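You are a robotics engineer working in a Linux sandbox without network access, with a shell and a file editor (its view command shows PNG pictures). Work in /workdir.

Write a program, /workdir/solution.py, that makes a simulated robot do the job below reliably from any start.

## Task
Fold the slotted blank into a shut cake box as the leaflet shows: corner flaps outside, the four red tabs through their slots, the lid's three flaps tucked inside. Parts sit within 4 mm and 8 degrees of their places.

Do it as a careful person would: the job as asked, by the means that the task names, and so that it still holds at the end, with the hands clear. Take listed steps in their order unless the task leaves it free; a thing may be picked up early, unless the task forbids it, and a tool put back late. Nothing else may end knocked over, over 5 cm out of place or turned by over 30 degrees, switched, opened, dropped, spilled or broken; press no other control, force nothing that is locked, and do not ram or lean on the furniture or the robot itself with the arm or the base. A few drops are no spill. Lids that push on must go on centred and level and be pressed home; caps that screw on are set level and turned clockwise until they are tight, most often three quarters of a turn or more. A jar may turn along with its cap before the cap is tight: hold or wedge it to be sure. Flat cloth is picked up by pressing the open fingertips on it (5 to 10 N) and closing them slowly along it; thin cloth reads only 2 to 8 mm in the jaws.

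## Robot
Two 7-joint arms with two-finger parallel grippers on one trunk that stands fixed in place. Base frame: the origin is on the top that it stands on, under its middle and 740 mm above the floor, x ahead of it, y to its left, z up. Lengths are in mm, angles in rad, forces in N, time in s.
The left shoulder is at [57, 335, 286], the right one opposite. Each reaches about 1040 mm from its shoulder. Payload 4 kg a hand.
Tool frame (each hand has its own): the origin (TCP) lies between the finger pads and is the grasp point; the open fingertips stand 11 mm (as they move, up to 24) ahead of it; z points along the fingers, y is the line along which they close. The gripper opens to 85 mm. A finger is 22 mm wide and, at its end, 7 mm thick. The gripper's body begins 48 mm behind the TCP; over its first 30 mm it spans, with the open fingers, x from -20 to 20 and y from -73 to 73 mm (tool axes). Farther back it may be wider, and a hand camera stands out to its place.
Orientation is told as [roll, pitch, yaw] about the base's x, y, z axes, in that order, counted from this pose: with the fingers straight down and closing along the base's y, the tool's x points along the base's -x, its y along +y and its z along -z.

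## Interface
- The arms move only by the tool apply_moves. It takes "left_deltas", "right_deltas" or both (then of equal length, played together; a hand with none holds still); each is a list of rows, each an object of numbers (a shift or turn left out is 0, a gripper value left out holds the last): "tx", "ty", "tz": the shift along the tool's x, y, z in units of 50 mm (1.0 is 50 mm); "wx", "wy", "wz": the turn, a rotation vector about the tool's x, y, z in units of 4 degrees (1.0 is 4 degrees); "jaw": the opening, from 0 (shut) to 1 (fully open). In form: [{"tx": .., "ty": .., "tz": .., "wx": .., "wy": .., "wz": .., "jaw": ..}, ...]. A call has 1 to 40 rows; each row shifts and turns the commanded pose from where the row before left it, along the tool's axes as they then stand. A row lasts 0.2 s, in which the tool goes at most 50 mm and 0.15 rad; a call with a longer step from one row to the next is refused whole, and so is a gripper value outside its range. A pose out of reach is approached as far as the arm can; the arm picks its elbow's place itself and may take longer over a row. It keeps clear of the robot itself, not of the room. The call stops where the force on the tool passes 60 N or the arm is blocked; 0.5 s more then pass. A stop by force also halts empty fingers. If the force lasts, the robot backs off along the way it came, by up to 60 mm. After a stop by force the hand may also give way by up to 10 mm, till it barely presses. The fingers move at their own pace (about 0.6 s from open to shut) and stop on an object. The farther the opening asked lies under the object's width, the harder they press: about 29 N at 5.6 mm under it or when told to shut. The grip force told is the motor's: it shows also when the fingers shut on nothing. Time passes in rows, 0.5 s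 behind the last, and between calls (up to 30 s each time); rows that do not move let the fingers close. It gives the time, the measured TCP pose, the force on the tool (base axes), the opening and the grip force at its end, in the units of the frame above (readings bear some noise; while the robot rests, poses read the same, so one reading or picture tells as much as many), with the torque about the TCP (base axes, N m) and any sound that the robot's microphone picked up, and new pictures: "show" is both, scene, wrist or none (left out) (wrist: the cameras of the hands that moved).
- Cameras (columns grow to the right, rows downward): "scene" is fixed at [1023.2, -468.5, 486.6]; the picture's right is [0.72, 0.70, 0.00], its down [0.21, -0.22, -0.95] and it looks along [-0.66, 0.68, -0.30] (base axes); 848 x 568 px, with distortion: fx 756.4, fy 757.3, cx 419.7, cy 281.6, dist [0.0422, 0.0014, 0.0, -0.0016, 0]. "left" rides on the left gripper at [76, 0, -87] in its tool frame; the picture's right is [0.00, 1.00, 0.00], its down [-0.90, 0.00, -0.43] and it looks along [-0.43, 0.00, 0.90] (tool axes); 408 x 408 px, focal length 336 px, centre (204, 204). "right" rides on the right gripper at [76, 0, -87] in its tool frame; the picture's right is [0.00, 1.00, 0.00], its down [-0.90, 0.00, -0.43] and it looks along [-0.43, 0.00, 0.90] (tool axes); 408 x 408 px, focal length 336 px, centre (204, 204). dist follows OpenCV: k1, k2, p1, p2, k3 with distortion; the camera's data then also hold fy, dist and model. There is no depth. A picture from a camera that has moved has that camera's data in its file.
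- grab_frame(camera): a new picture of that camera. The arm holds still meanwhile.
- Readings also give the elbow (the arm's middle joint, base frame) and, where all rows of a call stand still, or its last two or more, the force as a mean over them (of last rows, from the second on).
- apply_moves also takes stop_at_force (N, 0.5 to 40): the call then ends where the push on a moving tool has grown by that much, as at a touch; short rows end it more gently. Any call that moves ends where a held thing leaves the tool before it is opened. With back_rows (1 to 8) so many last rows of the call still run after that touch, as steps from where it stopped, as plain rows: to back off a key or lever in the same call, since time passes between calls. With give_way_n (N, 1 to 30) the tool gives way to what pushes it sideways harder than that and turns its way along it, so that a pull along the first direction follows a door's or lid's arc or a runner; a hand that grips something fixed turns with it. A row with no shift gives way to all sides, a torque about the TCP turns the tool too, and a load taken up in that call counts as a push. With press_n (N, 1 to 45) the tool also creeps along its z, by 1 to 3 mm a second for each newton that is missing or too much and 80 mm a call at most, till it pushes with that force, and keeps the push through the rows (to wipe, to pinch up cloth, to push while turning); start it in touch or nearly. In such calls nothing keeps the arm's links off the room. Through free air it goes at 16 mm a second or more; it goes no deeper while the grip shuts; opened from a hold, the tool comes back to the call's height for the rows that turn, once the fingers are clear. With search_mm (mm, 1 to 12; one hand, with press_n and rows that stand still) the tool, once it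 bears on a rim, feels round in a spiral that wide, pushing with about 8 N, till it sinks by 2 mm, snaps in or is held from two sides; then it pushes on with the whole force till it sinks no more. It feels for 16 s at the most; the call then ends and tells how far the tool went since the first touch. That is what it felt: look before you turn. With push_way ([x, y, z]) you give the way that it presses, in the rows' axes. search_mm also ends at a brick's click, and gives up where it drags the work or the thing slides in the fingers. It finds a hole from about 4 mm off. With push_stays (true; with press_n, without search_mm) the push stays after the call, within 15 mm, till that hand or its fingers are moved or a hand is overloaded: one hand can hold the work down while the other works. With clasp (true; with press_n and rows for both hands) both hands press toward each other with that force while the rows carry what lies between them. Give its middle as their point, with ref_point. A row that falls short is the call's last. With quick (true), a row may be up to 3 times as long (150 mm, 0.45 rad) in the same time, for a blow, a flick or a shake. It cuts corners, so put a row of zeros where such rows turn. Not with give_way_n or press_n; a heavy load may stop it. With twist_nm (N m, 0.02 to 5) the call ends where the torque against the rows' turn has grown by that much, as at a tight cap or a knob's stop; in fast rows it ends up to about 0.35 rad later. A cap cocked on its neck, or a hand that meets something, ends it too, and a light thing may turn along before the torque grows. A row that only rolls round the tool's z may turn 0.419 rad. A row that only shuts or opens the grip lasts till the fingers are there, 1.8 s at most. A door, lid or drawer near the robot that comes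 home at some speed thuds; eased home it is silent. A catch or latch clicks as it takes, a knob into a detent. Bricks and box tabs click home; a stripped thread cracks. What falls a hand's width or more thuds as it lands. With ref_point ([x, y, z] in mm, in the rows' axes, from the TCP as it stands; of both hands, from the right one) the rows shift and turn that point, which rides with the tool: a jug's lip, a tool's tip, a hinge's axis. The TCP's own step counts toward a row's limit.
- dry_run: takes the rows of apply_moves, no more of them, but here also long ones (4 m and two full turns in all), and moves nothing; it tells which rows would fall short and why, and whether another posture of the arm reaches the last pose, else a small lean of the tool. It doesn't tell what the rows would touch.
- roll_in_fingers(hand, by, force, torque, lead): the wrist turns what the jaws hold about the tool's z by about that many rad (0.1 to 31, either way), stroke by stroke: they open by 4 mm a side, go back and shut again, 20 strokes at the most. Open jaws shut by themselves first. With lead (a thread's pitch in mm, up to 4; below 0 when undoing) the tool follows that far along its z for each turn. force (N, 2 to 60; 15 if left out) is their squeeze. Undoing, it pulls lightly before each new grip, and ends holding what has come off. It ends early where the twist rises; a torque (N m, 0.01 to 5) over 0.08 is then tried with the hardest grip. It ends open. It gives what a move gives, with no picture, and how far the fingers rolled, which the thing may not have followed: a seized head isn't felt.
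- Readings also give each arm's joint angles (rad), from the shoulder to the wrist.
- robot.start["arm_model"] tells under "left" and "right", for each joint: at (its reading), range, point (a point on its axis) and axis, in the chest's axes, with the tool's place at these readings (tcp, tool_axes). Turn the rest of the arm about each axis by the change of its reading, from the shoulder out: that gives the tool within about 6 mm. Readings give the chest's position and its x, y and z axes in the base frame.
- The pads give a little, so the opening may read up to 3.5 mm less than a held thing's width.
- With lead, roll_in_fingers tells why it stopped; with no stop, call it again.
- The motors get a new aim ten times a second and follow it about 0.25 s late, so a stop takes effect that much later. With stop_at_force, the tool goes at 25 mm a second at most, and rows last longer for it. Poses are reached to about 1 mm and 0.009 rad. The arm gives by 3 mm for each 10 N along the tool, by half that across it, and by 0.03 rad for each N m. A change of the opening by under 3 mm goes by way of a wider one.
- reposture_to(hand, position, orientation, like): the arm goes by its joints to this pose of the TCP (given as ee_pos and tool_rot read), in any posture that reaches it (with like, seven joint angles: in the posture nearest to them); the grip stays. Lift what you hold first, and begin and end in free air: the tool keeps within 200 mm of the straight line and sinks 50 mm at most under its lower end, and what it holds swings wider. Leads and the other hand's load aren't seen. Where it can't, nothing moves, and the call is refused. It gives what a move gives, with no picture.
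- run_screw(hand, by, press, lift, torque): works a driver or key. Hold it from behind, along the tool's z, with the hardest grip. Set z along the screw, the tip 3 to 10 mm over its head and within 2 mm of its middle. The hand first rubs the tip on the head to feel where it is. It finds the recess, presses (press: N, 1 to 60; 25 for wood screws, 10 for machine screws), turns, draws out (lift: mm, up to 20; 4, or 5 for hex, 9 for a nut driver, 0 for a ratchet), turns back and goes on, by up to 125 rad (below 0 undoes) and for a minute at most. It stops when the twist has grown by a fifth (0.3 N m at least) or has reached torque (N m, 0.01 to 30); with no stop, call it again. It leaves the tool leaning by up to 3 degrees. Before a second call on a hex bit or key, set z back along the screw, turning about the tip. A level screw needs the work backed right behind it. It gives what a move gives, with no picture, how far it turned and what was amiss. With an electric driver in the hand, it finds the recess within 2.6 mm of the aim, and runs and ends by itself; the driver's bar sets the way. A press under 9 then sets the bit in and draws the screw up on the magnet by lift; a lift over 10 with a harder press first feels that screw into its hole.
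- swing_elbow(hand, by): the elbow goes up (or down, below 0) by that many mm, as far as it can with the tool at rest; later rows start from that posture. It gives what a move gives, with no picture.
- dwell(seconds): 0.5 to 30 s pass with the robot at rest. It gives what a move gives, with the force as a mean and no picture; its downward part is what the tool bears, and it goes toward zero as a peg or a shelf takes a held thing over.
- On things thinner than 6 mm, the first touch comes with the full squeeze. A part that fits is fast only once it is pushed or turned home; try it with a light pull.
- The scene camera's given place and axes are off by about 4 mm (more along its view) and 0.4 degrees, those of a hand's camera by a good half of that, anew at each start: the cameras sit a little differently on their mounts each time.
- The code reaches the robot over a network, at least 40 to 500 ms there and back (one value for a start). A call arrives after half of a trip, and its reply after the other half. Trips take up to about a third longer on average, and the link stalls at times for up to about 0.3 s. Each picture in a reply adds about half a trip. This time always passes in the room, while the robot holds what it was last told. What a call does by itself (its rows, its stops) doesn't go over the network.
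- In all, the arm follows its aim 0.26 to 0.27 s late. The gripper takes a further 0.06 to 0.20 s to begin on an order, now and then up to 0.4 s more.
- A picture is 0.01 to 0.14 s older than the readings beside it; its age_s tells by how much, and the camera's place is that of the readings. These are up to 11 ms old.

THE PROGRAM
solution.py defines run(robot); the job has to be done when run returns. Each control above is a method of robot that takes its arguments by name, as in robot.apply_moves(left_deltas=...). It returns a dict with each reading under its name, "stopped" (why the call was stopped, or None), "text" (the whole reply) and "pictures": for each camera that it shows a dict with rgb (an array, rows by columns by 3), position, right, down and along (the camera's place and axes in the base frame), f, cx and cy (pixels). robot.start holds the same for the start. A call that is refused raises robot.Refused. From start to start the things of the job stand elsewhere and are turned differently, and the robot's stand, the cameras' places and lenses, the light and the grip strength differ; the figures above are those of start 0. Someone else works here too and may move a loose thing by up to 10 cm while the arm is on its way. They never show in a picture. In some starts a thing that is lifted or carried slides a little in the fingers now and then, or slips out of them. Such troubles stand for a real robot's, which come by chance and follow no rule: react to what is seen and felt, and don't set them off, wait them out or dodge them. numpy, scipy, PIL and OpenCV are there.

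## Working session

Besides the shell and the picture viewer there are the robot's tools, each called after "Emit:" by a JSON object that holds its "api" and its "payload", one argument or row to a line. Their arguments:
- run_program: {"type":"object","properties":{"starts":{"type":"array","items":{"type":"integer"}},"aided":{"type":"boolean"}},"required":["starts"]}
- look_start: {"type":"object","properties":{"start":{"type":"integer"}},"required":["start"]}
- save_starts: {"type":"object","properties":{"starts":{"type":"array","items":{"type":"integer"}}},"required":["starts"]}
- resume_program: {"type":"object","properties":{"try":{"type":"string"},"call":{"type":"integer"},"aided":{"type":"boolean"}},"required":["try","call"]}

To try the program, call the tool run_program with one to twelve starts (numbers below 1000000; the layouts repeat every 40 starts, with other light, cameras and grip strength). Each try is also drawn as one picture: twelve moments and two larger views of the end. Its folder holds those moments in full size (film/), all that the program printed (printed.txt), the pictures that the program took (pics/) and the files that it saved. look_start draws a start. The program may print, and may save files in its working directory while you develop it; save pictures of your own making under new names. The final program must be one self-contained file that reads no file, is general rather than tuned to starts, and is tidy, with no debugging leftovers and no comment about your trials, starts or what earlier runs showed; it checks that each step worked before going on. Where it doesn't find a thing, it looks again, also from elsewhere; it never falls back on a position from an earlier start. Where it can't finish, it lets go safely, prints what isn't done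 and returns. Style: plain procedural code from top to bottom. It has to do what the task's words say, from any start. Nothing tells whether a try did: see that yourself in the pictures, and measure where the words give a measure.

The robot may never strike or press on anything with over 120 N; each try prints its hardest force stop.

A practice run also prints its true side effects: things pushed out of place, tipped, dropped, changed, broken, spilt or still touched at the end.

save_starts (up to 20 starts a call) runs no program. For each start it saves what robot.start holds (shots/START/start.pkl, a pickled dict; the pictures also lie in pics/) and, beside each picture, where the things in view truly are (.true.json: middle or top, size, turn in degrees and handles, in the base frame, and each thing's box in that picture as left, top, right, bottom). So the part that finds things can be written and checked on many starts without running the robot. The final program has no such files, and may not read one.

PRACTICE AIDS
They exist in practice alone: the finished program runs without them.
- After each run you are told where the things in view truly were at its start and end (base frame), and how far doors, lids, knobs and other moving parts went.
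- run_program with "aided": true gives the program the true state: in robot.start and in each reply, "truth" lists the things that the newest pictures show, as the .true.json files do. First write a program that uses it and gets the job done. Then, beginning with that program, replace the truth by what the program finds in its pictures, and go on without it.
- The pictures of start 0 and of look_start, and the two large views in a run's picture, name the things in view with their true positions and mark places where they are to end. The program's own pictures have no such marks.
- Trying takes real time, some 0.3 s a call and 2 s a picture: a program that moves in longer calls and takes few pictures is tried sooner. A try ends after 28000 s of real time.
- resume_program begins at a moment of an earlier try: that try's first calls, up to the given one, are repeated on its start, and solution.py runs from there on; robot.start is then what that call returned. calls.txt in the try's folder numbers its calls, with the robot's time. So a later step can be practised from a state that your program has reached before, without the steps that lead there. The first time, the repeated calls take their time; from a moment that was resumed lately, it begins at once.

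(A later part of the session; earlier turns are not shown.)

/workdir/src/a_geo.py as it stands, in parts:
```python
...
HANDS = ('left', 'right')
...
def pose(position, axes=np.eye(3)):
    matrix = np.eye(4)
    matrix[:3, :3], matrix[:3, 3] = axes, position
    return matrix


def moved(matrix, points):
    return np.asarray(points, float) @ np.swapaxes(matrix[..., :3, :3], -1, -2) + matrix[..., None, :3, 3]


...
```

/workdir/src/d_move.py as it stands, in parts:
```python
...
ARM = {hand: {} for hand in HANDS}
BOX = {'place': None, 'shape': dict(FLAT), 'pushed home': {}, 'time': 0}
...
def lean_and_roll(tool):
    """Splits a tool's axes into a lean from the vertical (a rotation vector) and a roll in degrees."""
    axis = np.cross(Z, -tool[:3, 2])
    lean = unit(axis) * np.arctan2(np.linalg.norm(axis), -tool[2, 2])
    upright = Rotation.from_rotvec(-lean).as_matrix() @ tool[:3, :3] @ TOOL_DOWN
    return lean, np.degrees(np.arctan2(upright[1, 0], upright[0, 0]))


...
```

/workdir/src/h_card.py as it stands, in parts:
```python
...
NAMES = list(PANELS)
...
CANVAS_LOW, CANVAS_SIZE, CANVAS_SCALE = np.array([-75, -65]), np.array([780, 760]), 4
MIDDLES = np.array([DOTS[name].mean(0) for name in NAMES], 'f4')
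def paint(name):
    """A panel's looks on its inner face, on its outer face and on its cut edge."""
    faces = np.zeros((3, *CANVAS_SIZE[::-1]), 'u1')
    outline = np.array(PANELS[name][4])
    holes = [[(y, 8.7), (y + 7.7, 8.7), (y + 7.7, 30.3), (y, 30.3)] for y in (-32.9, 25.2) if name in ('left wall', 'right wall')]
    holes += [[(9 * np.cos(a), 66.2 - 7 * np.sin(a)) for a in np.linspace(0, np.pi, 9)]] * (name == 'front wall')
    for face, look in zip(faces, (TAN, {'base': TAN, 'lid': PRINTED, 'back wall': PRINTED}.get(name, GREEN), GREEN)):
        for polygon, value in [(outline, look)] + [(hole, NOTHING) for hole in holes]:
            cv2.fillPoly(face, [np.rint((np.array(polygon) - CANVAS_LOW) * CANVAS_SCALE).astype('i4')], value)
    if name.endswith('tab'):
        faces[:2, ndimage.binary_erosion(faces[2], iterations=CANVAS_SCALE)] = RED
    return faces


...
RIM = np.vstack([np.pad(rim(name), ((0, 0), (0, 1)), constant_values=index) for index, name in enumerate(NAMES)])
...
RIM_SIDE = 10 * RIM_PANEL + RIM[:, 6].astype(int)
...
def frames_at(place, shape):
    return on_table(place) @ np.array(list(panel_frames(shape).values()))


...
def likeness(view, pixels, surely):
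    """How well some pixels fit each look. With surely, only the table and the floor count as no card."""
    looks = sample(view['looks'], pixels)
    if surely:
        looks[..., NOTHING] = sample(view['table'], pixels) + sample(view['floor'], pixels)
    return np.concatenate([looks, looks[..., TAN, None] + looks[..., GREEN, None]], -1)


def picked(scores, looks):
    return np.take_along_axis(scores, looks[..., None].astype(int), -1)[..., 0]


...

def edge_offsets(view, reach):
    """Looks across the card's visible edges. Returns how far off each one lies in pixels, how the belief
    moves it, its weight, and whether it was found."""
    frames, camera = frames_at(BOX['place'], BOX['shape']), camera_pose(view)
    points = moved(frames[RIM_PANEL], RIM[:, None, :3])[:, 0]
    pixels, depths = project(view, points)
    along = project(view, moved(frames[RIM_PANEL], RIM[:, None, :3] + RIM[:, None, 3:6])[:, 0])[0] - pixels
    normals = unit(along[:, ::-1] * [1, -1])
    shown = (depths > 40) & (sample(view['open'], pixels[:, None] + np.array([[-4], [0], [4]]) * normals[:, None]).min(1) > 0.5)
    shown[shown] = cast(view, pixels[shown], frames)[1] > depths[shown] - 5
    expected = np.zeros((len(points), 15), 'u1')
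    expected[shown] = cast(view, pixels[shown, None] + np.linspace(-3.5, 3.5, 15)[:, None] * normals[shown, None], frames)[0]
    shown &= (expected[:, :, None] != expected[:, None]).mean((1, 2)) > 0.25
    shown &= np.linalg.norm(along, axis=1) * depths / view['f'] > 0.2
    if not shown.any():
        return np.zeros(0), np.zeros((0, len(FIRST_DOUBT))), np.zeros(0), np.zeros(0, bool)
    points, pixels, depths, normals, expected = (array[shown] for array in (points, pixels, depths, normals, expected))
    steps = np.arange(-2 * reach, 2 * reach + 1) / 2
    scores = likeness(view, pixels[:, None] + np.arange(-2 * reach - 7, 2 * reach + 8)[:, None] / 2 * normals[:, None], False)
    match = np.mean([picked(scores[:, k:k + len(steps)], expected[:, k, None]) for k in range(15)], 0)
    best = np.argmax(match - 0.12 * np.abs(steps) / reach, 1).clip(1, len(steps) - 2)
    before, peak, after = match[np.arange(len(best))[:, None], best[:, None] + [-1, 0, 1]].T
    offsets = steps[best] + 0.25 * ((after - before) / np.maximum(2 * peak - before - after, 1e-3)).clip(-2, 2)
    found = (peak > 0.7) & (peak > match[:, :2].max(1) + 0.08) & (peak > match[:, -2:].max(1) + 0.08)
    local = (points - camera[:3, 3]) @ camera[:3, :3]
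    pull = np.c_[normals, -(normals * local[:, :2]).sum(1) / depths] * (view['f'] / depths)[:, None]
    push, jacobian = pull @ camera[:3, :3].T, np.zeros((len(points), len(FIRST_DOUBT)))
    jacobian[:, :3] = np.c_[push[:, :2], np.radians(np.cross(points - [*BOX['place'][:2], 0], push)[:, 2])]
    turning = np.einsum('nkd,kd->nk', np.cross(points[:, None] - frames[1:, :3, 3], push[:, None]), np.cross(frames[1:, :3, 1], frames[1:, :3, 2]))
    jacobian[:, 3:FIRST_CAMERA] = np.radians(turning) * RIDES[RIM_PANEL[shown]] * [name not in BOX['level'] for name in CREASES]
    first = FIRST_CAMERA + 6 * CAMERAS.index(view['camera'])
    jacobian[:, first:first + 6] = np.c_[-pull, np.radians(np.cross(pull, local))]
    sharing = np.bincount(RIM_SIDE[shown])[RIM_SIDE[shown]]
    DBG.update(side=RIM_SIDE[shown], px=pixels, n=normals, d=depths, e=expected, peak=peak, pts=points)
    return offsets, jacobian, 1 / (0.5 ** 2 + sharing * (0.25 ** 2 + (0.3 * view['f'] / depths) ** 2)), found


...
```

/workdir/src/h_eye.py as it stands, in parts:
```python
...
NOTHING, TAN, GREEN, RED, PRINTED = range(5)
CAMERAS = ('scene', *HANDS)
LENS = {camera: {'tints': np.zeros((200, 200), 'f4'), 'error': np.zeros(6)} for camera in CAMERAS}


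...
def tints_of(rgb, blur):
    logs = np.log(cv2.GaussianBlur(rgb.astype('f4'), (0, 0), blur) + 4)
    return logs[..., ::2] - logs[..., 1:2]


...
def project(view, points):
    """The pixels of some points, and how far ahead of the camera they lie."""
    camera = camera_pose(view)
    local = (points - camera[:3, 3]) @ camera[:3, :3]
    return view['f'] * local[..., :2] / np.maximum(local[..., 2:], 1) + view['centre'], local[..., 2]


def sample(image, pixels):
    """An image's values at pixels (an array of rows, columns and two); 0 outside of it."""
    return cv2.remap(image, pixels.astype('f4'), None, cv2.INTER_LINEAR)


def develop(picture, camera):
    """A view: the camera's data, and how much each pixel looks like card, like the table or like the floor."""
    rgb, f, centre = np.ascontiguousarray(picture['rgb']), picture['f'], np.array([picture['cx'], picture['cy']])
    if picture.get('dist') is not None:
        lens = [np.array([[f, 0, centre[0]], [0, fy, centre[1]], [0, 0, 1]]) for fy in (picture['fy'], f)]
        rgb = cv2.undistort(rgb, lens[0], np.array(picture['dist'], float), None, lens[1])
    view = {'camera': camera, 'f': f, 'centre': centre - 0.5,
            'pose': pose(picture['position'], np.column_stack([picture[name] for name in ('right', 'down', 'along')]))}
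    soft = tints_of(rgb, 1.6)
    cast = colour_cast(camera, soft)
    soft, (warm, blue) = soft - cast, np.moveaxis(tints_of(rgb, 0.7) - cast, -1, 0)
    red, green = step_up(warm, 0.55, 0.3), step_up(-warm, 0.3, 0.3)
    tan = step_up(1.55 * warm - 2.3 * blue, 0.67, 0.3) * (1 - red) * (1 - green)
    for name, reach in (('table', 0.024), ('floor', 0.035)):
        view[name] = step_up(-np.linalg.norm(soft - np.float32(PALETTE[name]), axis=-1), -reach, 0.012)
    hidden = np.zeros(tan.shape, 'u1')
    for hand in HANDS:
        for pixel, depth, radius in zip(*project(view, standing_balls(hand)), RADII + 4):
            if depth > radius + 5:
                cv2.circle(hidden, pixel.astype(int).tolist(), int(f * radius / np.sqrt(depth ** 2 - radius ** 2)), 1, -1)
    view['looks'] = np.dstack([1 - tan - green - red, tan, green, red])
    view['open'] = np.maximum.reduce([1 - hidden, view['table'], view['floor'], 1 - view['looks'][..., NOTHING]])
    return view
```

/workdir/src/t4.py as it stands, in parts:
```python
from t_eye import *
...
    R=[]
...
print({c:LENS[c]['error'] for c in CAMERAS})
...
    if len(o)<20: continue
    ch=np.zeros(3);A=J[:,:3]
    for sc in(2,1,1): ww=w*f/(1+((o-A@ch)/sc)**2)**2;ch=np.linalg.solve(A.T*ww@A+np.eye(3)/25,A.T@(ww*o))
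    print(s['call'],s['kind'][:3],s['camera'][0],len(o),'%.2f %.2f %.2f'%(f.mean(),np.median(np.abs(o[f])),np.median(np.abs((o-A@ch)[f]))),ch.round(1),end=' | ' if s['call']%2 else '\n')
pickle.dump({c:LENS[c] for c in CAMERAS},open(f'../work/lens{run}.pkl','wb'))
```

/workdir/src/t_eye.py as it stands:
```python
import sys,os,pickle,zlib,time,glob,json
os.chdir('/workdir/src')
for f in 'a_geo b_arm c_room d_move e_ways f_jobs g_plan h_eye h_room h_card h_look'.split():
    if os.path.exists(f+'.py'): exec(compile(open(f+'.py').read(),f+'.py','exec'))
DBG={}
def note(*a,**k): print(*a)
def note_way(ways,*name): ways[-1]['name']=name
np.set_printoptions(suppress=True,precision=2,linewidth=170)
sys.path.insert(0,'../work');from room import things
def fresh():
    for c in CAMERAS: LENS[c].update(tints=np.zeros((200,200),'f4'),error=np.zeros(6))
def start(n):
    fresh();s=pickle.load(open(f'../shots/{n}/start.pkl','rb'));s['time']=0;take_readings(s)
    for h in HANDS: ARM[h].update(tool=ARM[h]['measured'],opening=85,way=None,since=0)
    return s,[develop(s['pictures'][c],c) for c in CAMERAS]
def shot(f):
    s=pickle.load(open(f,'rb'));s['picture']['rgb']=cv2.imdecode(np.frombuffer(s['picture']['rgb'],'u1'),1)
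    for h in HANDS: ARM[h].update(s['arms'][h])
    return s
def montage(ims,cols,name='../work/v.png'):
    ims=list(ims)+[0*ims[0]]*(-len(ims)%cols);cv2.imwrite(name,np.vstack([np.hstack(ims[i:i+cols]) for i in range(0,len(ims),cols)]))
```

View /workdir/work/v.png

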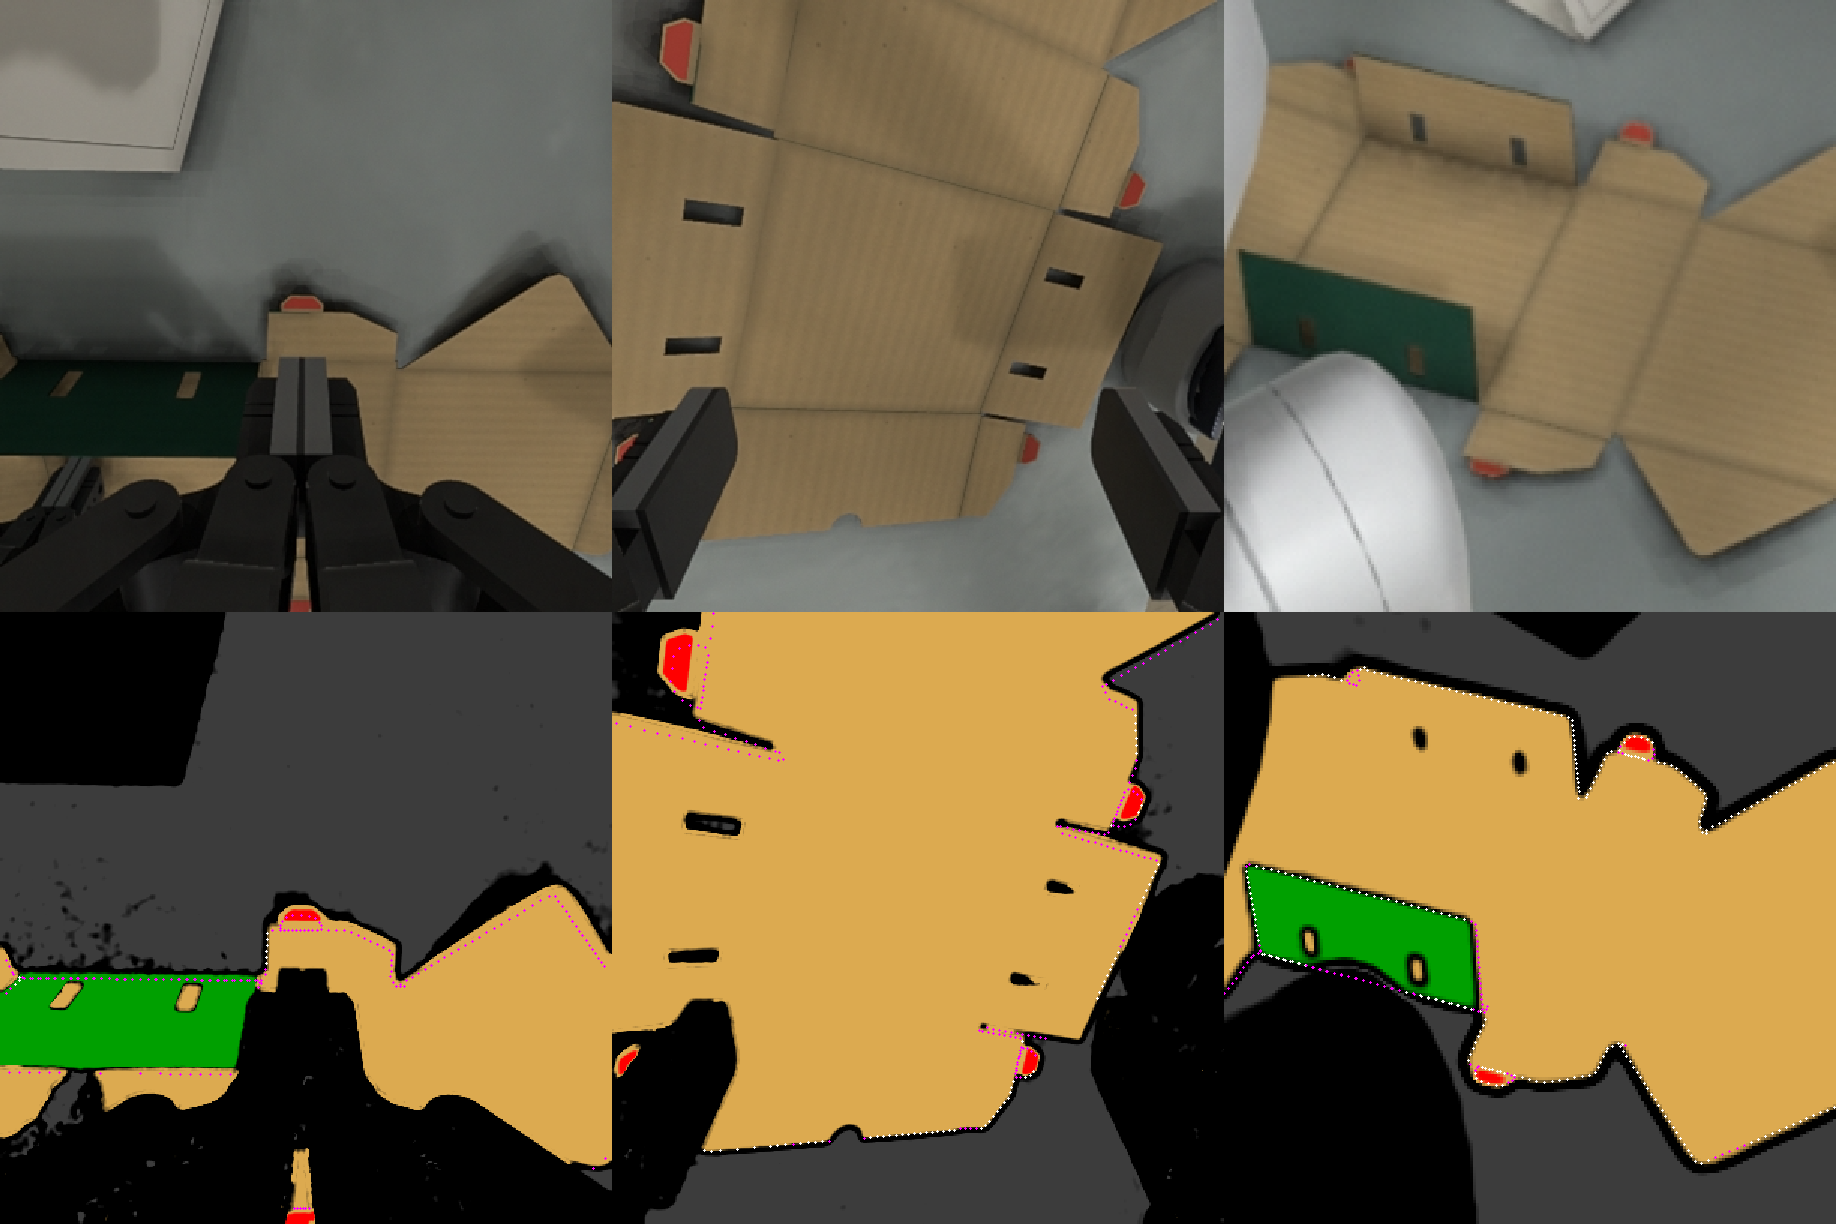

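```bash
cd /workdir/src; python3 - <<'E'
s=open('h_eye.py').read()
s=s.replace("view = {'camera': camera, 'f': f, 'centre': centre - 0.5,","view = {'camera': camera, 'f': f, 'centre': centre - 0.5, 'rgb': rgb.astype('f4'),")
open('h_eye.py','w').write(s)
s=open('h_card.py').read()
a=s.index("    steps = np.arange(-2 * reach");b=s.index("    local = (points - camera[:3, 3])")
s=s[:a]+'''    offsets, found = match_profiles(view, pixels, normals, expected, reach)
'''+s[b:]
s=s.replace('''def edge_offsets(view, reach):''','''def match_profiles(view, pixels, normals, expected, reach):
    """Slides the looks expected across some edges along their normals. Colours tell which edge it is; as
    they bleed into shadows, the contrast then tells just where it lies."""
    steps = np.arange(-2 * reach - 6, 2 * reach + 7) / 2
    lines = pixels[:, None] + np.arange(-2 * reach - 13, 2 * reach + 14)[:, None] / 2 * normals[:, None]
    scores = likeness(view, lines, False)
    match = np.mean([picked(scores[:, k:k + len(steps)], expected[:, k, None]) for k in range(15)], 0)
    rough = np.argmax(match - 0.12 * np.abs(steps) / reach, 1)
    colours = np.lib.stride_tricks.sliding_window_view(sample(view['rgb'], lines), 15, 1)
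    parts = (expected[..., None] == np.arange(5)).astype('f4')
    parts = (parts - parts.mean(1, keepdims=True)) / np.sqrt(parts.sum(1, keepdims=True) + 0.5)
    contrast = np.sqrt(((colours @ parts[:, None]) ** 2).sum((2, 3)))
    near = (np.abs(steps - steps[rough, None]) <= 3) & (match > match.max(1, keepdims=True) - 0.35)
    best = np.argmax(contrast * near, 1).clip(1, len(steps) - 2)
    before, peak, after = contrast[np.arange(len(best))[:, None], best[:, None] + [-1, 0, 1]].T
    offsets = steps[best] + 0.25 * ((after - before) / np.maximum(2 * peak - before - after, 1e-3)).clip(-2, 2)
    return offsets, (match.max(1) > 0.72) & (peak >= np.maximum(before, after)) & (peak > 8) & (np.abs(offsets) < reach)


def edge_offsets(view, reach):''').replace(", peak=peak","")
open('h_card.py','w').write(s)
s=open('t4.py').read()
s=s.replace("for reach in(10,5,3,3):","for reach in(10,8,5,3,3):")
s=s.replace("    print(s['call']","    E.append((CAMERAS.index(s['camera']),f.mean(),np.median(np.abs(o[f])) if f.any() else 3,*ch))\n    if 'v' in os.environ: print(s['call']").replace("for (s,v),(o,J,w,f,D) in","E=[]\nfor (s,v),(o,J,w,f,D) in")
s+='''E=np.array(E)
for k in range(3): print(CAMERAS[k],E[E[:,0]==k,1:].mean(0),E[E[:,0]==k,1:].std(0))
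T={}
for (s,v),(o,J,w,f,D) in zip(S,R):
    if s['camera']=='scene' or not len(o): continue
    fr=frames_at(s['true'][:3],{**s['shape'],**s['now'],'tipped':s['true'][3]})
    for sd in np.unique(D['side']):
        m=(D['side']==sd);F=fr[sd//10];r=RIM[RIM_SIDE==sd][0];outw=np.cross(r[3:6],Z);outw*=np.sign(outw@(r[:3]-MIDDLES[sd//10]))
        d=project(v,D['pts'][m]+F[:3,:3]@outw)[0]-D['px'][m];g=(d*D['n'][m]).sum(1);ok=f[m]&(np.abs(g)>0.7*v['f']/D['d'][m])
        if ok.sum()>1: T.setdefault(sd,[]).append(np.median(o[m][ok]/g[ok]))
for p in range(len(NAMES)): print(NAMES[p],'  '.join('%d:%.1f/%.1f(%d)'%(sd%10,np.median(T[sd]),np.std(T[sd]),len(T[sd])) for sd in sorted(T) if sd//10==p and len(T[sd])>2))
'''
open('t4.py','w').write(s)
E
time OMP_NUM_THREADS=1 python3 t4.py 33 2>&1 | grep -v Warn
```

```text
{'scene': array([-0.12,  7.79,  3.73,  0.68,  0.24,  0.11]), 'left': array([-2.74,  2.04,  0.1 ,  0.05,  0.17,  0.09]), 'right': array([ 0.01, -2.87,  1.27, -0.43,  0.31, -0.16])}
scene [ 0.75  0.33 -0.08  0.05 -0.01] [0.07 0.07 0.38 0.34 0.13]
left [ 0.78  0.77 -0.47 -0.46 -0.02] [0.16 0.31 0.5  0.37 0.16]
right [ 0.59  1.    0.32 -0.19  0.09] [0.19 0.38 1.03 1.09 0.34]
base 0:-0.8/0.1(3)  1:-0.2/0.3(13)  3:0.5/0.7(18)
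front wall 0:-0.3/0.8(14)  1:-0.3/0.6(10)  2:0.5/0.8(51)  3:-0.7/0.5(11)
back wall 0:0.6/0.9(7)  1:0.0/0.9(4)  2:0.0/0.7(8)  3:0.7/0.3(4)
lid 1:-0.7/1.3(11)  3:0.4/1.2(12)
tuck flap 2:-0.4/0.7(9)  3:1.0/1.3(11)  4:0.9/1.1(16)  5:-2.4/1.3(14)
left wall 0:-0.4/0.6(11)  1:-0.3/0.6(13)  2:0.5/0.8(14)  3:-0.5/0.8(12)
left dust flap 1:1.1/0.7(26)  2:0.5/1.2(28)
front left corner flap 1:0.4/0.6(26)  2:0.2/0.6(22)  3:0.2/0.7(18)  4:0.3/0.6(28)
front left tab 0:-2.1/0.4(5)  2:-0.6/0.7(7)  3:0.4/0.8(10)  4:0.8/0.6(11)
back left corner flap 1:0.7/0.5(23)  2:0.0/0.6(16)  3:-0.4/0.9(18)  4:-0.2/0.5(31)
back left tab 0:-1.5/1.0(10)  2:0.3/0.3(8)  3:0.4/0.3(10)  4:0.1/0.7(12)
right wall 0:-0.1/0.3(11)  1:0.3/0.9(30)  2:0.3/0.9(24)  3:-1.3/0.6(11)
right dust flap 1:0.9/0.8(25)  2:-0.1/0.8(33)
front right corner flap 1:-0.2/0.5(24)  2:-0.9/0.9(20)  3:-0.0/1.1(26)  4:0.6/0.8(16)
front right tab 0:-1.5/1.3(10)  2:-1.2/0.3(5)  3:0.9/1.0(5)  4:1.2/0.9(6)  5:0.3/1.1(4)
back right corner flap 1:0.8/0.5(23)  2:-0.0/0.8(28)  3:-0.7/0.8(35)  4:-0.6/0.7(22)
back right tab 0:-0.7/1.2(21)  1:0.2/0.7(5)  2:0.1/0.8(14)  3:0.1/1.0(7)  4:-0.2/0.7(7)  5:-0.7/0.8(7)
real	0m20.817s
user	0m19.548s
sys	0m1.388s
```

```bash
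cd /workdir/src; cat > t6.py <<'E'
from t_eye import *
run=sys.argv[1];fs=sorted(glob.glob(f'../runs/032_start{run}/shot_*.pkl'));fresh();S=[]
for f in fs: s=shot(f);develop(s['picture'],s['camera'])
BOX['level']=[]
def setup(s): BOX['place']=s['true'][:3].copy();BOX['shape']={**s['shape'],**s['now'],'tipped':s['true'][3]}
print({k:v for k,v in shot(fs[-1])['picture'].items() if k!='rgb'})
for cam in HANDS:
  n=0
  for f in fs:
    s=shot(f)
    if s['camera']!=cam or s['kind'] in('start','survey'): continue
    n+=1
    if n>12: break
    v=develop(s['picture'],cam);setup(s);LENS[cam]['error']=np.zeros(6);k=FIRST_CAMERA+6*CAMERAS.index(cam);P=np.diag(1/np.r_[3,3,3,.4,.4,.4]**2)
    for reach in(14,8,4,3):
        o,J,w,fd=edge_offsets(v,reach);J=J[:,k:k+6];ch=np.zeros(6)
        for sc in np.geomspace(reach,0.8,6): ww=4*fd/(1+((o-J@ch)/sc)**2)**2;H=J.T*ww@J+P;ch=np.linalg.solve(H,J.T@(ww*o)-P@LENS[cam]['error'])
        LENS[cam]['error']=LENS[cam]['error']+ch
    tool=s['arms'][cam]['measured'];rel=np.linalg.inv(tool)@v['pose']
    print(s['call'],cam,len(o),'%.2f %.2f'%(fd.mean(),np.median(np.abs(o-J@ch)[fd])),LENS[cam]['error'],np.sqrt(np.diag(np.linalg.inv(H))).round(1),'d %.0f'%np.median(DBG['d']),'roll %.0f'%lean_and_roll(tool)[1],'age %.2f'%s['picture'].get('age_s',-1),rel[:3,3].round(1))
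E
time OMP_NUM_THREADS=1 python3 t6.py 33 2>&1 | grep -v Warn
```

```text
{'position': array([190.6,  60.4,  96.5]), 'right': array([0.95, 0.32, 0.  ]), 'down': array([-0.  ,  0.01,  1.  ]), 'along': array([ 0.32, -0.95,  0.01]), 'f': 335.7, 'cx': 204.0, 'cy': 204.0, 'age_s': 0.032}
16 left 318 0.89 0.40 [-0.7   0.91  0.42 -0.24 -0.04  0.23] [0.5 0.6 0.2 0.1 0.1 0. ] d 364 roll -0 age 0.04 [ 76.1  -0.7 -85.9]
18 left 199 0.89 0.34 [ 0.16 -0.5  -0.27 -0.32 -0.47  0.12] [0.4 0.6 0.1 0.1 0.1 0. ] d 259 roll 180 age 0.04 [ 75.5   0.9 -85.7]
20 left 372 0.87 0.31 [-3.25 -0.33 -0.02 -0.24  0.27  0.18] [0.5 0.3 0.1 0.  0.1 0. ] d 374 roll -90 age 0.02 [ 74.8   0.4 -86. ]
22 left 241 0.85 0.33 [-2.35  1.24  0.46 -0.21  0.12  0.18] [0.4 0.3 0.1 0.1 0.1 0. ] d 264 roll 90 age 0.05 [ 76.4  -0.  -85.7]
34 left 133 0.83 0.39 [-4.2  -0.62  0.46 -0.23  0.46  0.53] [0.7 1.  0.4 0.2 0.1 0.1] d 273 roll 163 age 0.02 [ 75.6   0.7 -85.6]
46 left 132 0.85 0.39 [-4.01 -0.88  0.6  -0.37  0.42  0.27] [0.7 1.  0.4 0.2 0.1 0.1] d 267 roll 163 age 0.03 [ 75.6   0.5 -85.6]
50 left 124 0.78 0.18 [-2.    3.44  0.4   0.21  0.06 -0.01] [0.3 1.2 0.2 0.2 0.1 0.1] d 275 roll 72 age 0.05 [ 76.5   0.2 -85.9]
56 left 228 0.87 0.15 [-4.23  2.09  0.96 -0.    0.42  0.15] [0.2 0.1 0.1 0.  0.1 0. ] d 203 roll 118 age 0.04 [ 76.1   1.1 -86. ]
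68 left 213 0.88 0.16 [-4.03  2.35  0.68  0.07  0.46  0.11] [0.2 0.1 0.1 0.  0.1 0. ] d 197 roll 118 age 0.03 [ 76.4   0.9 -85.7]
72 left 112 0.71 0.21 [-4.98  1.61  1.11  0.09  0.65  0.22] [0.4 0.4 0.2 0.1 0.1 0. ] d 195 roll 117 age 0.02 [ 76.2   0.9 -85.9]
83 left 105 0.82 0.18 [-5.07  1.56  1.2   0.1   0.63  0.46] [0.4 0.2 0.1 0.1 0.1 0.1] d 188 roll 117 age 0.05 [ 76.2   0.7 -86. ]
93 left 160 0.92 0.18 [ 0.93  0.31  0.63 -0.37 -0.38  0.2 ] [0.8 0.5 0.3 0.1 0.2 0.1] d 251 roll -63 age 0.04 [ 75.3  -0.6 -85.7]
25 right 319 0.86 0.35 [ 1.97 -1.86  1.71 -0.23  0.05  0.03] [0.5 0.6 0.2 0.1 0.1 0. ] d 363 roll 0 age 0.04 [ 74.1  -1.5 -86. ]
27 right 197 0.87 0.31 [ 1.15 -0.71  2.55 -0.48 -0.33 -0.07] [0.4 0.6 0.1 0.1 0.1 0. ] d 257 roll -180 age 0.03 [ 77.3   1.4 -85.7]
29 right 376 0.86 0.32 [-2.8  -3.14  2.46 -0.31  0.35 -0.04] [0.5 0.3 0.1 0.  0.1 0. ] d 372 roll -90 age 0.02 [ 74.2   1.7 -86.6]
31 right 254 0.83 0.33 [ 1.66  0.42  3.28 -0.19  0.09 -0.05] [0.4 0.3 0.2 0.1 0.1 0. ] d 262 roll 90 age 0.02 [ 77.5  -1.8 -86.6]
39 right 145 0.86 0.18 [-0.65 -3.01  0.57 -0.35  0.69 -0.07] [0.5 1.  0.4 0.3 0.1 0.1] d 200 roll -18 age 0.02 [ 73.5  -1.4 -85.9]
43 right 137 0.68 0.50 [ 0.34 -1.95  0.83 -0.18  0.34  0.18] [0.9 1.5 0.3 0.3 0.2 0.1] d 270 roll -18 age 0.03 [ 73.9  -1.3 -86.2]
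61 right 159 0.90 0.31 [ 3.4   1.03  4.   -0.13 -0.66 -0.32] [0.4 0.7 0.4 0.2 0.1 0.1] d 223 roll 117 age 0.04 [ 77.9   0.1 -85.9]
65 right 156 0.72 0.25 [ 1.26  0.68  2.86 -0.3  -0.14 -0.05] [0.8 0.6 0.4 0.1 0.2 0.1] d 243 roll 117 age 0.03 [ 77.5   0.1 -85.8]
77 right 174 0.79 0.39 [ 1.79  3.54  4.01  0.24 -0.18 -0.17] [0.6 0.3 0.2 0.1 0.1 0. ] d 244 roll 118 age 0.03 [ 77.7  -0.5 -85.8]
80 right 199 0.80 0.24 [ 3.54  2.44  4.    0.   -0.52 -0.1 ] [0.5 0.3 0.2 0.1 0.1 0. ] d 239 roll 117 age 0.02 [ 77.7  -0.6 -85.8]
87 right 231 0.85 0.19 [-0.88  1.85  3.43 -0.05  0.57 -0.08] [0.2 0.1 0.1 0.  0.1 0. ] d 201 roll 117 age 0.04 [ 78.   -0.6 -85.7]
99 right 225 0.85 0.20 [-0.45  1.62  3.12 -0.04  0.46 -0.09] [0.2 0.1 0.1 0.  0.1 0. ] d 193 roll 117 age 0.03 [ 77.6  -0.5 -85.8]
real	0m8.158s
user	0m7.821s
sys	0m0.431s
```

```bash
cd /workdir/src; cat > t7.py <<'E'
from t_eye import *
run=sys.argv[1];fs=sorted(glob.glob(f'../runs/032_start{run}/shot_*.pkl'));fresh();S=[]
for f in fs: s=shot(f);develop(s['picture'],s['camera'])
BOX['level']=[]
def setup(s): BOX['place']=s['true'][:3].copy();BOX['shape']={**s['shape'],**s['now'],'tipped':s['true'][3]}
for cam in HANDS:
  D=[];A=[];B=[];RR=[]
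  for f in fs:
    s=shot(f)
    if s['camera']!=cam or s['kind'] in('start','survey'): continue
    v=develop(s['picture'],cam);setup(s);LENS[cam]['error']=np.zeros(6);k=FIRST_CAMERA+6*CAMERAS.index(cam);P=np.diag(1/np.r_[3,3,3,.4,.4,.4]**2)
    tool=s['arms'][cam]['measured'];A.append(np.c_[tool[:3,:3],np.eye(3)]);B.append(v['pose'][:3,3]-tool[:3,3]);RR.append(Rotation.from_matrix(tool[:3,:3].T@v['pose'][:3,:3]))
    if s['true'][3]>5 or s['call']>int(os.environ.get('upto',999)): continue
    for reach in(14,8,4,3):
        o,J,w,fd=edge_offsets(v,reach);J=J[:,k:k+6];ch=np.zeros(6)
        if not len(o): break
        for sc in np.geomspace(reach,0.8,6): ww=4*fd/(1+((o-J@ch)/sc)**2)**2;H=J.T*ww@J+P;ch=np.linalg.solve(H,J.T@(ww*o)-P@LENS[cam]['error'])
        LENS[cam]['error']=LENS[cam]['error']+ch
    if len(o)>60 and fd.mean()>.6: D.append((J[fd],(o-J@ch+J@LENS[cam]['error'])[fd],ww[fd]/4,v['pose'],tool,s['call'],s['arms'][cam]['force']))
  A,B=np.vstack(A),np.concatenate(B);x=np.linalg.lstsq(A,B,rcond=None)[0];print(cam,'mount',x[:3],'world',x[3:],'res',(A@x-B).reshape(-1,3).std(0))
  R=Rotation.concatenate(RR);print(' rot spread',(R*R.mean().inv()).as_rotvec(degrees=True).std(0),R.mean().as_matrix().round(4).tolist());mount=pose(x[:3],R.mean().as_matrix())
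  for name in('cam','cam+wt','cam+wt+wr','cam+wr','tcp','tcp+wt','tcp+wt+wr'):
    M=[];O=[];W=[]
    for J,o,w,C,T,c,F in D:
        cols=[J];Z6=np.zeros((3,3))
        if 'wt' in name: cols.append(J[:,:3]@C[:3,:3].T)
        if 'wr' in name: cols.append(J[:,3:]@C[:3,:3].T)
        if 'tcp' in name: d=np.linalg.inv(C)@T@mount;o=o-J@np.r_[d[:3,3],Rotation.from_matrix(d[:3,:3]).as_rotvec(degrees=True)]
        M.append(np.hstack(cols));O.append(o);W.append(w)
    M,O,W=np.vstack(M),np.concatenate(O),np.concatenate(W);p=np.linalg.solve(M.T*W@M,M.T@(W*O));print('  ',name,'rms %.2f'%np.sqrt(np.average((O-M@p)**2,weights=W)),p)
E
for r in 33 0; do OMP_NUM_THREADS=1 python3 t7.py $r 2>&1 | grep -v Warn > ../work/o$r.txt & done; wait; cat ../work/o33.txt ../work/o0.txt
```

```text
left mount [ 75.69   0.04 -87.12] world [-0.43 -0.85 -1.31] res [0.21 0.12 0.14]
 rot spread [0.06 0.06 0.03] [[-0.0001, -0.9025, -0.4307], [1.0, -0.0003, 0.0003], [-0.0004, -0.4307, 0.9025]]
   cam rms 0.83 [-3.03  1.85  0.5   0.03  0.25  0.14]
   cam+wt rms 0.55 [-1.56  0.99  1.22 -0.08  0.03  0.12  0.62  0.63  0.87]
   cam+wt+wr rms 0.55 [-1.54  0.96  1.18 -0.08  0.    0.18  0.69  0.74  0.81 -0.02  0.02  0.08]
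   cam+wr rms 0.61 [-1.63  1.51  0.36 -0.06 -0.03  0.2   0.12 -0.1   0.1 ]
   tcp rms 0.60 [-1.3   0.53  1.42 -0.12 -0.02  0.1 ]
   tcp+wt rms 0.58 [-1.67  0.81  1.1  -0.09  0.03  0.11 -0.17 -0.17 -0.37]
   tcp+wt+wr rms 0.57 [-1.66  0.83  1.05 -0.09  0.04  0.11  0.07  0.01 -0.48 -0.04  0.05 -0.  ]
right mount [ 75.73  -0.04 -86.92] world [ 1.5  -1.59 -1.07] res [0.18 0.19 0.14]
 rot spread [0.07 0.05 0.04] [[-0.0001, -0.9028, -0.43], [1.0, -0.0, -0.0003], [0.0003, -0.43, 0.9028]]
   cam rms 1.86 [ 0.79  2.46  3.42  0.36  0.06 -0.22]
   cam+wt rms 0.66 [ 0.28 -0.58  3.48 -0.12  0.13 -0.13 -1.31  1.4   1.13]
   cam+wt+wr rms 0.64 [ 0.35 -0.74  3.51 -0.15  0.16 -0.23 -1.56  1.41  1.14  0.   -0.05 -0.11]
   cam+wr rms 0.88 [ 0.78  0.8   2.94  0.05  0.01 -0.12  0.31  0.25  0.06]
   tcp rms 0.67 [ 0.43 -0.78  3.39 -0.18  0.13 -0.13]
   tcp+wt rms 0.64 [ 0.28 -0.67  3.47 -0.15  0.15 -0.12 -0.13 -0.17  0.1 ]
   tcp+wt+wr rms 0.63 [ 0.36 -0.66  3.54 -0.15  0.18 -0.22  0.07 -0.29  0.09  0.03  0.05 -0.11]
left mount [ 75.7   -0.06 -86.9 ] world [ 0.9  -0.48 -1.13] res [0.15 0.15 0.19]
 rot spread [0.04 0.06 0.04] [[-0.0012, -0.9026, -0.4304], [1.0, -0.0011, -0.0005], [-0.0001, -0.4304, 0.9026]]
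   cam rms 1.21 [-1.28 -1.64 -1.16 -0.28  0.18 -0.18]
   cam+wt rms 0.52 [-2.13 -2.01 -0.24 -0.28  0.37 -0.23 -1.    0.34  0.68]
   cam+wt+wr rms 0.49 [-2.04 -1.81 -0.29 -0.25  0.29 -0.11 -0.71  0.59  0.6  -0.02  0.04  0.15]
   cam+wr rms 0.58 [-1.67 -1.66 -0.43 -0.24  0.17 -0.02  0.14  0.2   0.25]
   tcp rms 0.52 [-2.22 -2.03  0.12 -0.24  0.39 -0.24]
   tcp+wt rms 0.51 [-2.07 -1.91 -0.15 -0.24  0.36 -0.23  0.01  0.02 -0.28]
   tcp+wt+wr rms 0.51 [-2.09 -1.86 -0.17 -0.23  0.36 -0.22  0.07  0.16 -0.29 -0.03  0.01  0.02]
right mount [ 75.74  -0.02 -86.9 ] world [ 1.63  1.56 -1.11] res [0.14 0.22 0.17]
 rot spread [0.04 0.05 0.04] [[-0.0013, -0.9027, -0.4303], [1.0, -0.0012, -0.0005], [-0.0, -0.4303, 0.9027]]
   cam rms 1.91 [ 1.02 -0.28 -1.39  0.01 -0.06  0.2 ]
   cam+wt rms 0.69 [ 0.93 -1.22  0.45  0.16  0.12  0.27 -1.72 -1.93  2.16]
   cam+wt+wr rms 0.64 [ 0.65 -0.82  0.18  0.23  0.1   0.48 -1.34 -2.02  1.88  0.03  0.04  0.21]
   cam+wr rms 0.92 [ 0.26  0.66 -1.92  0.29  0.22  0.42 -0.29  0.32  0.15]
   tcp rms 0.70 [ 1.06 -0.47 -0.58  0.19  0.11  0.29]
   tcp+wt rms 0.68 [ 0.95 -0.86 -0.07  0.17  0.12  0.28  0.12 -0.15  0.57]
   tcp+wt+wr rms 0.66 [ 0.84 -0.65 -0.24  0.21  0.09  0.43  0.28 -0.49  0.33  0.08 -0.    0.15]
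```

```bash
cd /workdir/src; python3 - <<'E'
s=open('h_eye.py').read()
s=s.replace("    soft = tints_of(rgb, 1.6)\n","    if camera in HANDS:\n        view['pose'][:3, 3] = moved(ARM[camera]['measured'], [CAMERA_MOUNT])[0]\n    soft = tints_of(rgb, 1.6)\n")
s=s.replace("CAMERAS = ('scene', *HANDS)\n","CAMERAS = ('scene', *HANDS)\nCAMERA_MOUNT = (75.7, 0, -86.9)\n")
open('h_eye.py','w').write(s)
s=open('h_card.py').read()
s=s.replace("        faces[:2, ndimage.binary_erosion(faces[2], iterations=CANVAS_SCALE)] = RED\n","        faces[:2, ndimage.binary_erosion(faces[2], iterations=CANVAS_SCALE) & np.roll(faces[2] > 0, 11, 0)] = RED\n")
open('h_card.py','w').write(s)
E
for r in 33 0; do OMP_NUM_THREADS=1 python3 t4.py $r 2>&1 | grep -v Warn > ../work/o$r.txt & done; wait; cat ../work/o33.txt ../work/o0.txt
```

```text
{'scene': array([-0.06,  8.55,  3.57,  0.72,  0.23,  0.12]), 'left': array([-1.39,  0.81,  0.82, -0.11,  0.  ,  0.05]), 'right': array([ 0.51, -0.2 ,  2.71, -0.06,  0.12, -0.15])}
scene [ 0.77  0.34 -0.08  0.04 -0.02] [0.07 0.06 0.39 0.37 0.13]
left [ 0.82  0.63 -0.22 -0.02 -0.02] [0.14 0.29 0.29 0.29 0.14]
right [ 0.76  0.64 -0.34  0.1  -0.03] [0.13 0.18 0.63 0.66 0.3 ]
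base 0:-0.3/0.3(6)  1:0.3/0.4(13)  3:0.2/0.4(23)
front wall 0:-0.0/0.5(16)  1:-0.2/0.3(12)  2:0.6/0.4(52)  3:-0.6/0.3(11)
back wall 0:0.1/0.8(7)  1:0.4/1.0(5)  2:-0.0/0.5(10)  3:-0.2/0.5(5)
lid 1:0.5/0.9(11)  3:-0.2/0.6(12)
tuck flap 1:-3.1/0.4(8)  2:-0.2/0.2(10)  3:1.0/0.8(13)  4:-0.5/0.8(16)  5:-3.0/0.5(8)
left wall 0:-0.2/0.3(9)  1:-0.3/0.2(15)  2:0.5/0.4(12)  3:-0.4/0.4(15)
left dust flap 0:0.4/0.2(3)  1:0.6/0.4(29)  2:0.1/0.4(29)
front left corner flap 1:0.2/0.2(24)  2:-0.1/0.4(26)  3:-0.5/0.4(21)  4:0.2/0.2(29)
front left tab 1:-0.5/0.2(13)  2:-0.5/0.3(12)  3:0.1/0.4(14)  4:0.3/0.3(13)  5:0.4/0.1(10)
back left corner flap 1:0.7/0.4(23)  2:-0.1/0.3(18)  3:-0.5/0.3(25)  4:-0.2/0.4(32)
back left tab 0:-0.5/1.1(5)  1:-0.5/0.2(5)  2:-0.4/0.2(12)  3:0.4/0.6(11)  4:0.5/0.3(14)  5:0.4/0.2(7)
right wall 0:-0.3/0.3(11)  1:-0.1/0.3(30)  2:0.7/0.5(25)  3:-0.7/0.2(10)
right dust flap 1:1.2/0.4(26)  2:0.3/0.4(36)
front right corner flap 1:0.1/0.3(24)  2:-0.0/0.4(21)  3:0.0/0.5(25)  4:0.1/0.5(16)
front right tab 1:-0.9/0.4(7)  2:-0.5/0.4(9)  3:0.8/0.5(8)  4:0.7/0.3(9)  5:0.8/0.7(6)
back right corner flap 1:0.7/0.5(25)  2:0.2/0.3(31)  3:-0.3/0.5(34)  4:-0.1/0.4(25)
back right tab 0:-0.8/1.6(3)  1:-0.4/0.2(9)  2:0.0/0.4(17)  3:0.5/0.2(10)  4:0.1/0.3(11)  5:-0.3/0.2(8)
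{'scene': array([-0.11,  3.16, -3.38, -0.16,  0.04, -0.57]), 'left': array([-2.05, -2.53, -0.23, -0.35,  0.35, -0.24]), 'right': array([ 1.94, -0.8 , -1.06,  0.16, -0.04,  0.21])}
scene [ 0.82  0.35  0.14 -0.06  0.01] [0.06 0.09 0.66 0.44 0.13]
left [ 0.82  0.57  0.    0.15 -0.01] [0.14 0.16 0.3  0.29 0.15]
right [ 0.72  0.55  0.07 -0.09 -0.04] [0.1  0.18 0.35 0.32 0.12]
base 1:0.1/0.6(9)  3:0.4/0.6(17)
front wall 0:0.3/0.4(15)  1:-0.4/0.1(8)  2:0.6/0.3(44)  3:-0.1/0.4(13)
back wall 2:-0.3/0.1(3)
lid 1:-0.3/1.0(17)  3:0.5/0.5(9)
tuck flap 1:-3.2/0.2(10)  2:-0.7/0.3(13)  3:0.6/0.7(32)  4:-1.0/0.2(17)  5:-3.0/0.3(9)
left wall 0:-0.6/0.2(4)  1:-0.1/0.4(25)  2:0.4/0.4(18)  3:-0.4/0.4(16)
left dust flap 1:0.5/0.4(30)  2:0.6/0.5(38)
front left corner flap 1:0.4/0.3(21)  2:0.0/0.3(29)  3:-0.2/0.6(30)  4:0.1/0.3(21)
front left tab 0:-1.0/1.4(4)  1:-0.8/0.3(10)  2:-0.4/0.4(14)  3:0.4/0.2(10)  4:0.8/0.3(12)  5:0.6/0.2(10)
back left corner flap 1:0.4/0.3(8)  2:-0.0/0.2(12)  3:-0.5/0.5(21)  4:-0.2/0.2(30)
back left tab 0:-0.3/0.2(4)  2:-0.3/0.3(4)  3:0.1/0.5(3)  5:0.1/0.3(4)
right wall 0:-0.2/0.5(15)  1:-0.2/0.3(16)  2:0.3/0.5(30)  3:-0.4/0.3(12)
right dust flap 0:0.8/0.7(4)  1:0.6/0.3(29)  2:0.2/0.8(32)
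front right corner flap 0:0.2/0.4(3)  1:0.2/0.4(19)  2:-0.3/0.2(19)  3:-0.3/0.5(19)  4:0.2/0.3(15)
front right tab 0:-0.8/0.3(5)  1:-1.4/0.5(4)  2:-0.9/0.2(5)  3:0.3/0.2(5)  4:0.5/0.5(8)  5:0.5/0.3(6)
back right corner flap 1:0.4/0.2(25)  2:-0.0/0.3(22)  3:-0.2/0.4(24)  4:-0.1/0.5(26)
back right tab 0:-0.5/0.4(8)  1:-0.6/0.3(6)  2:-0.3/0.3(14)  3:-0.1/0.3(11)  4:0.1/0.4(15)  5:-0.1/0.4(13)
```

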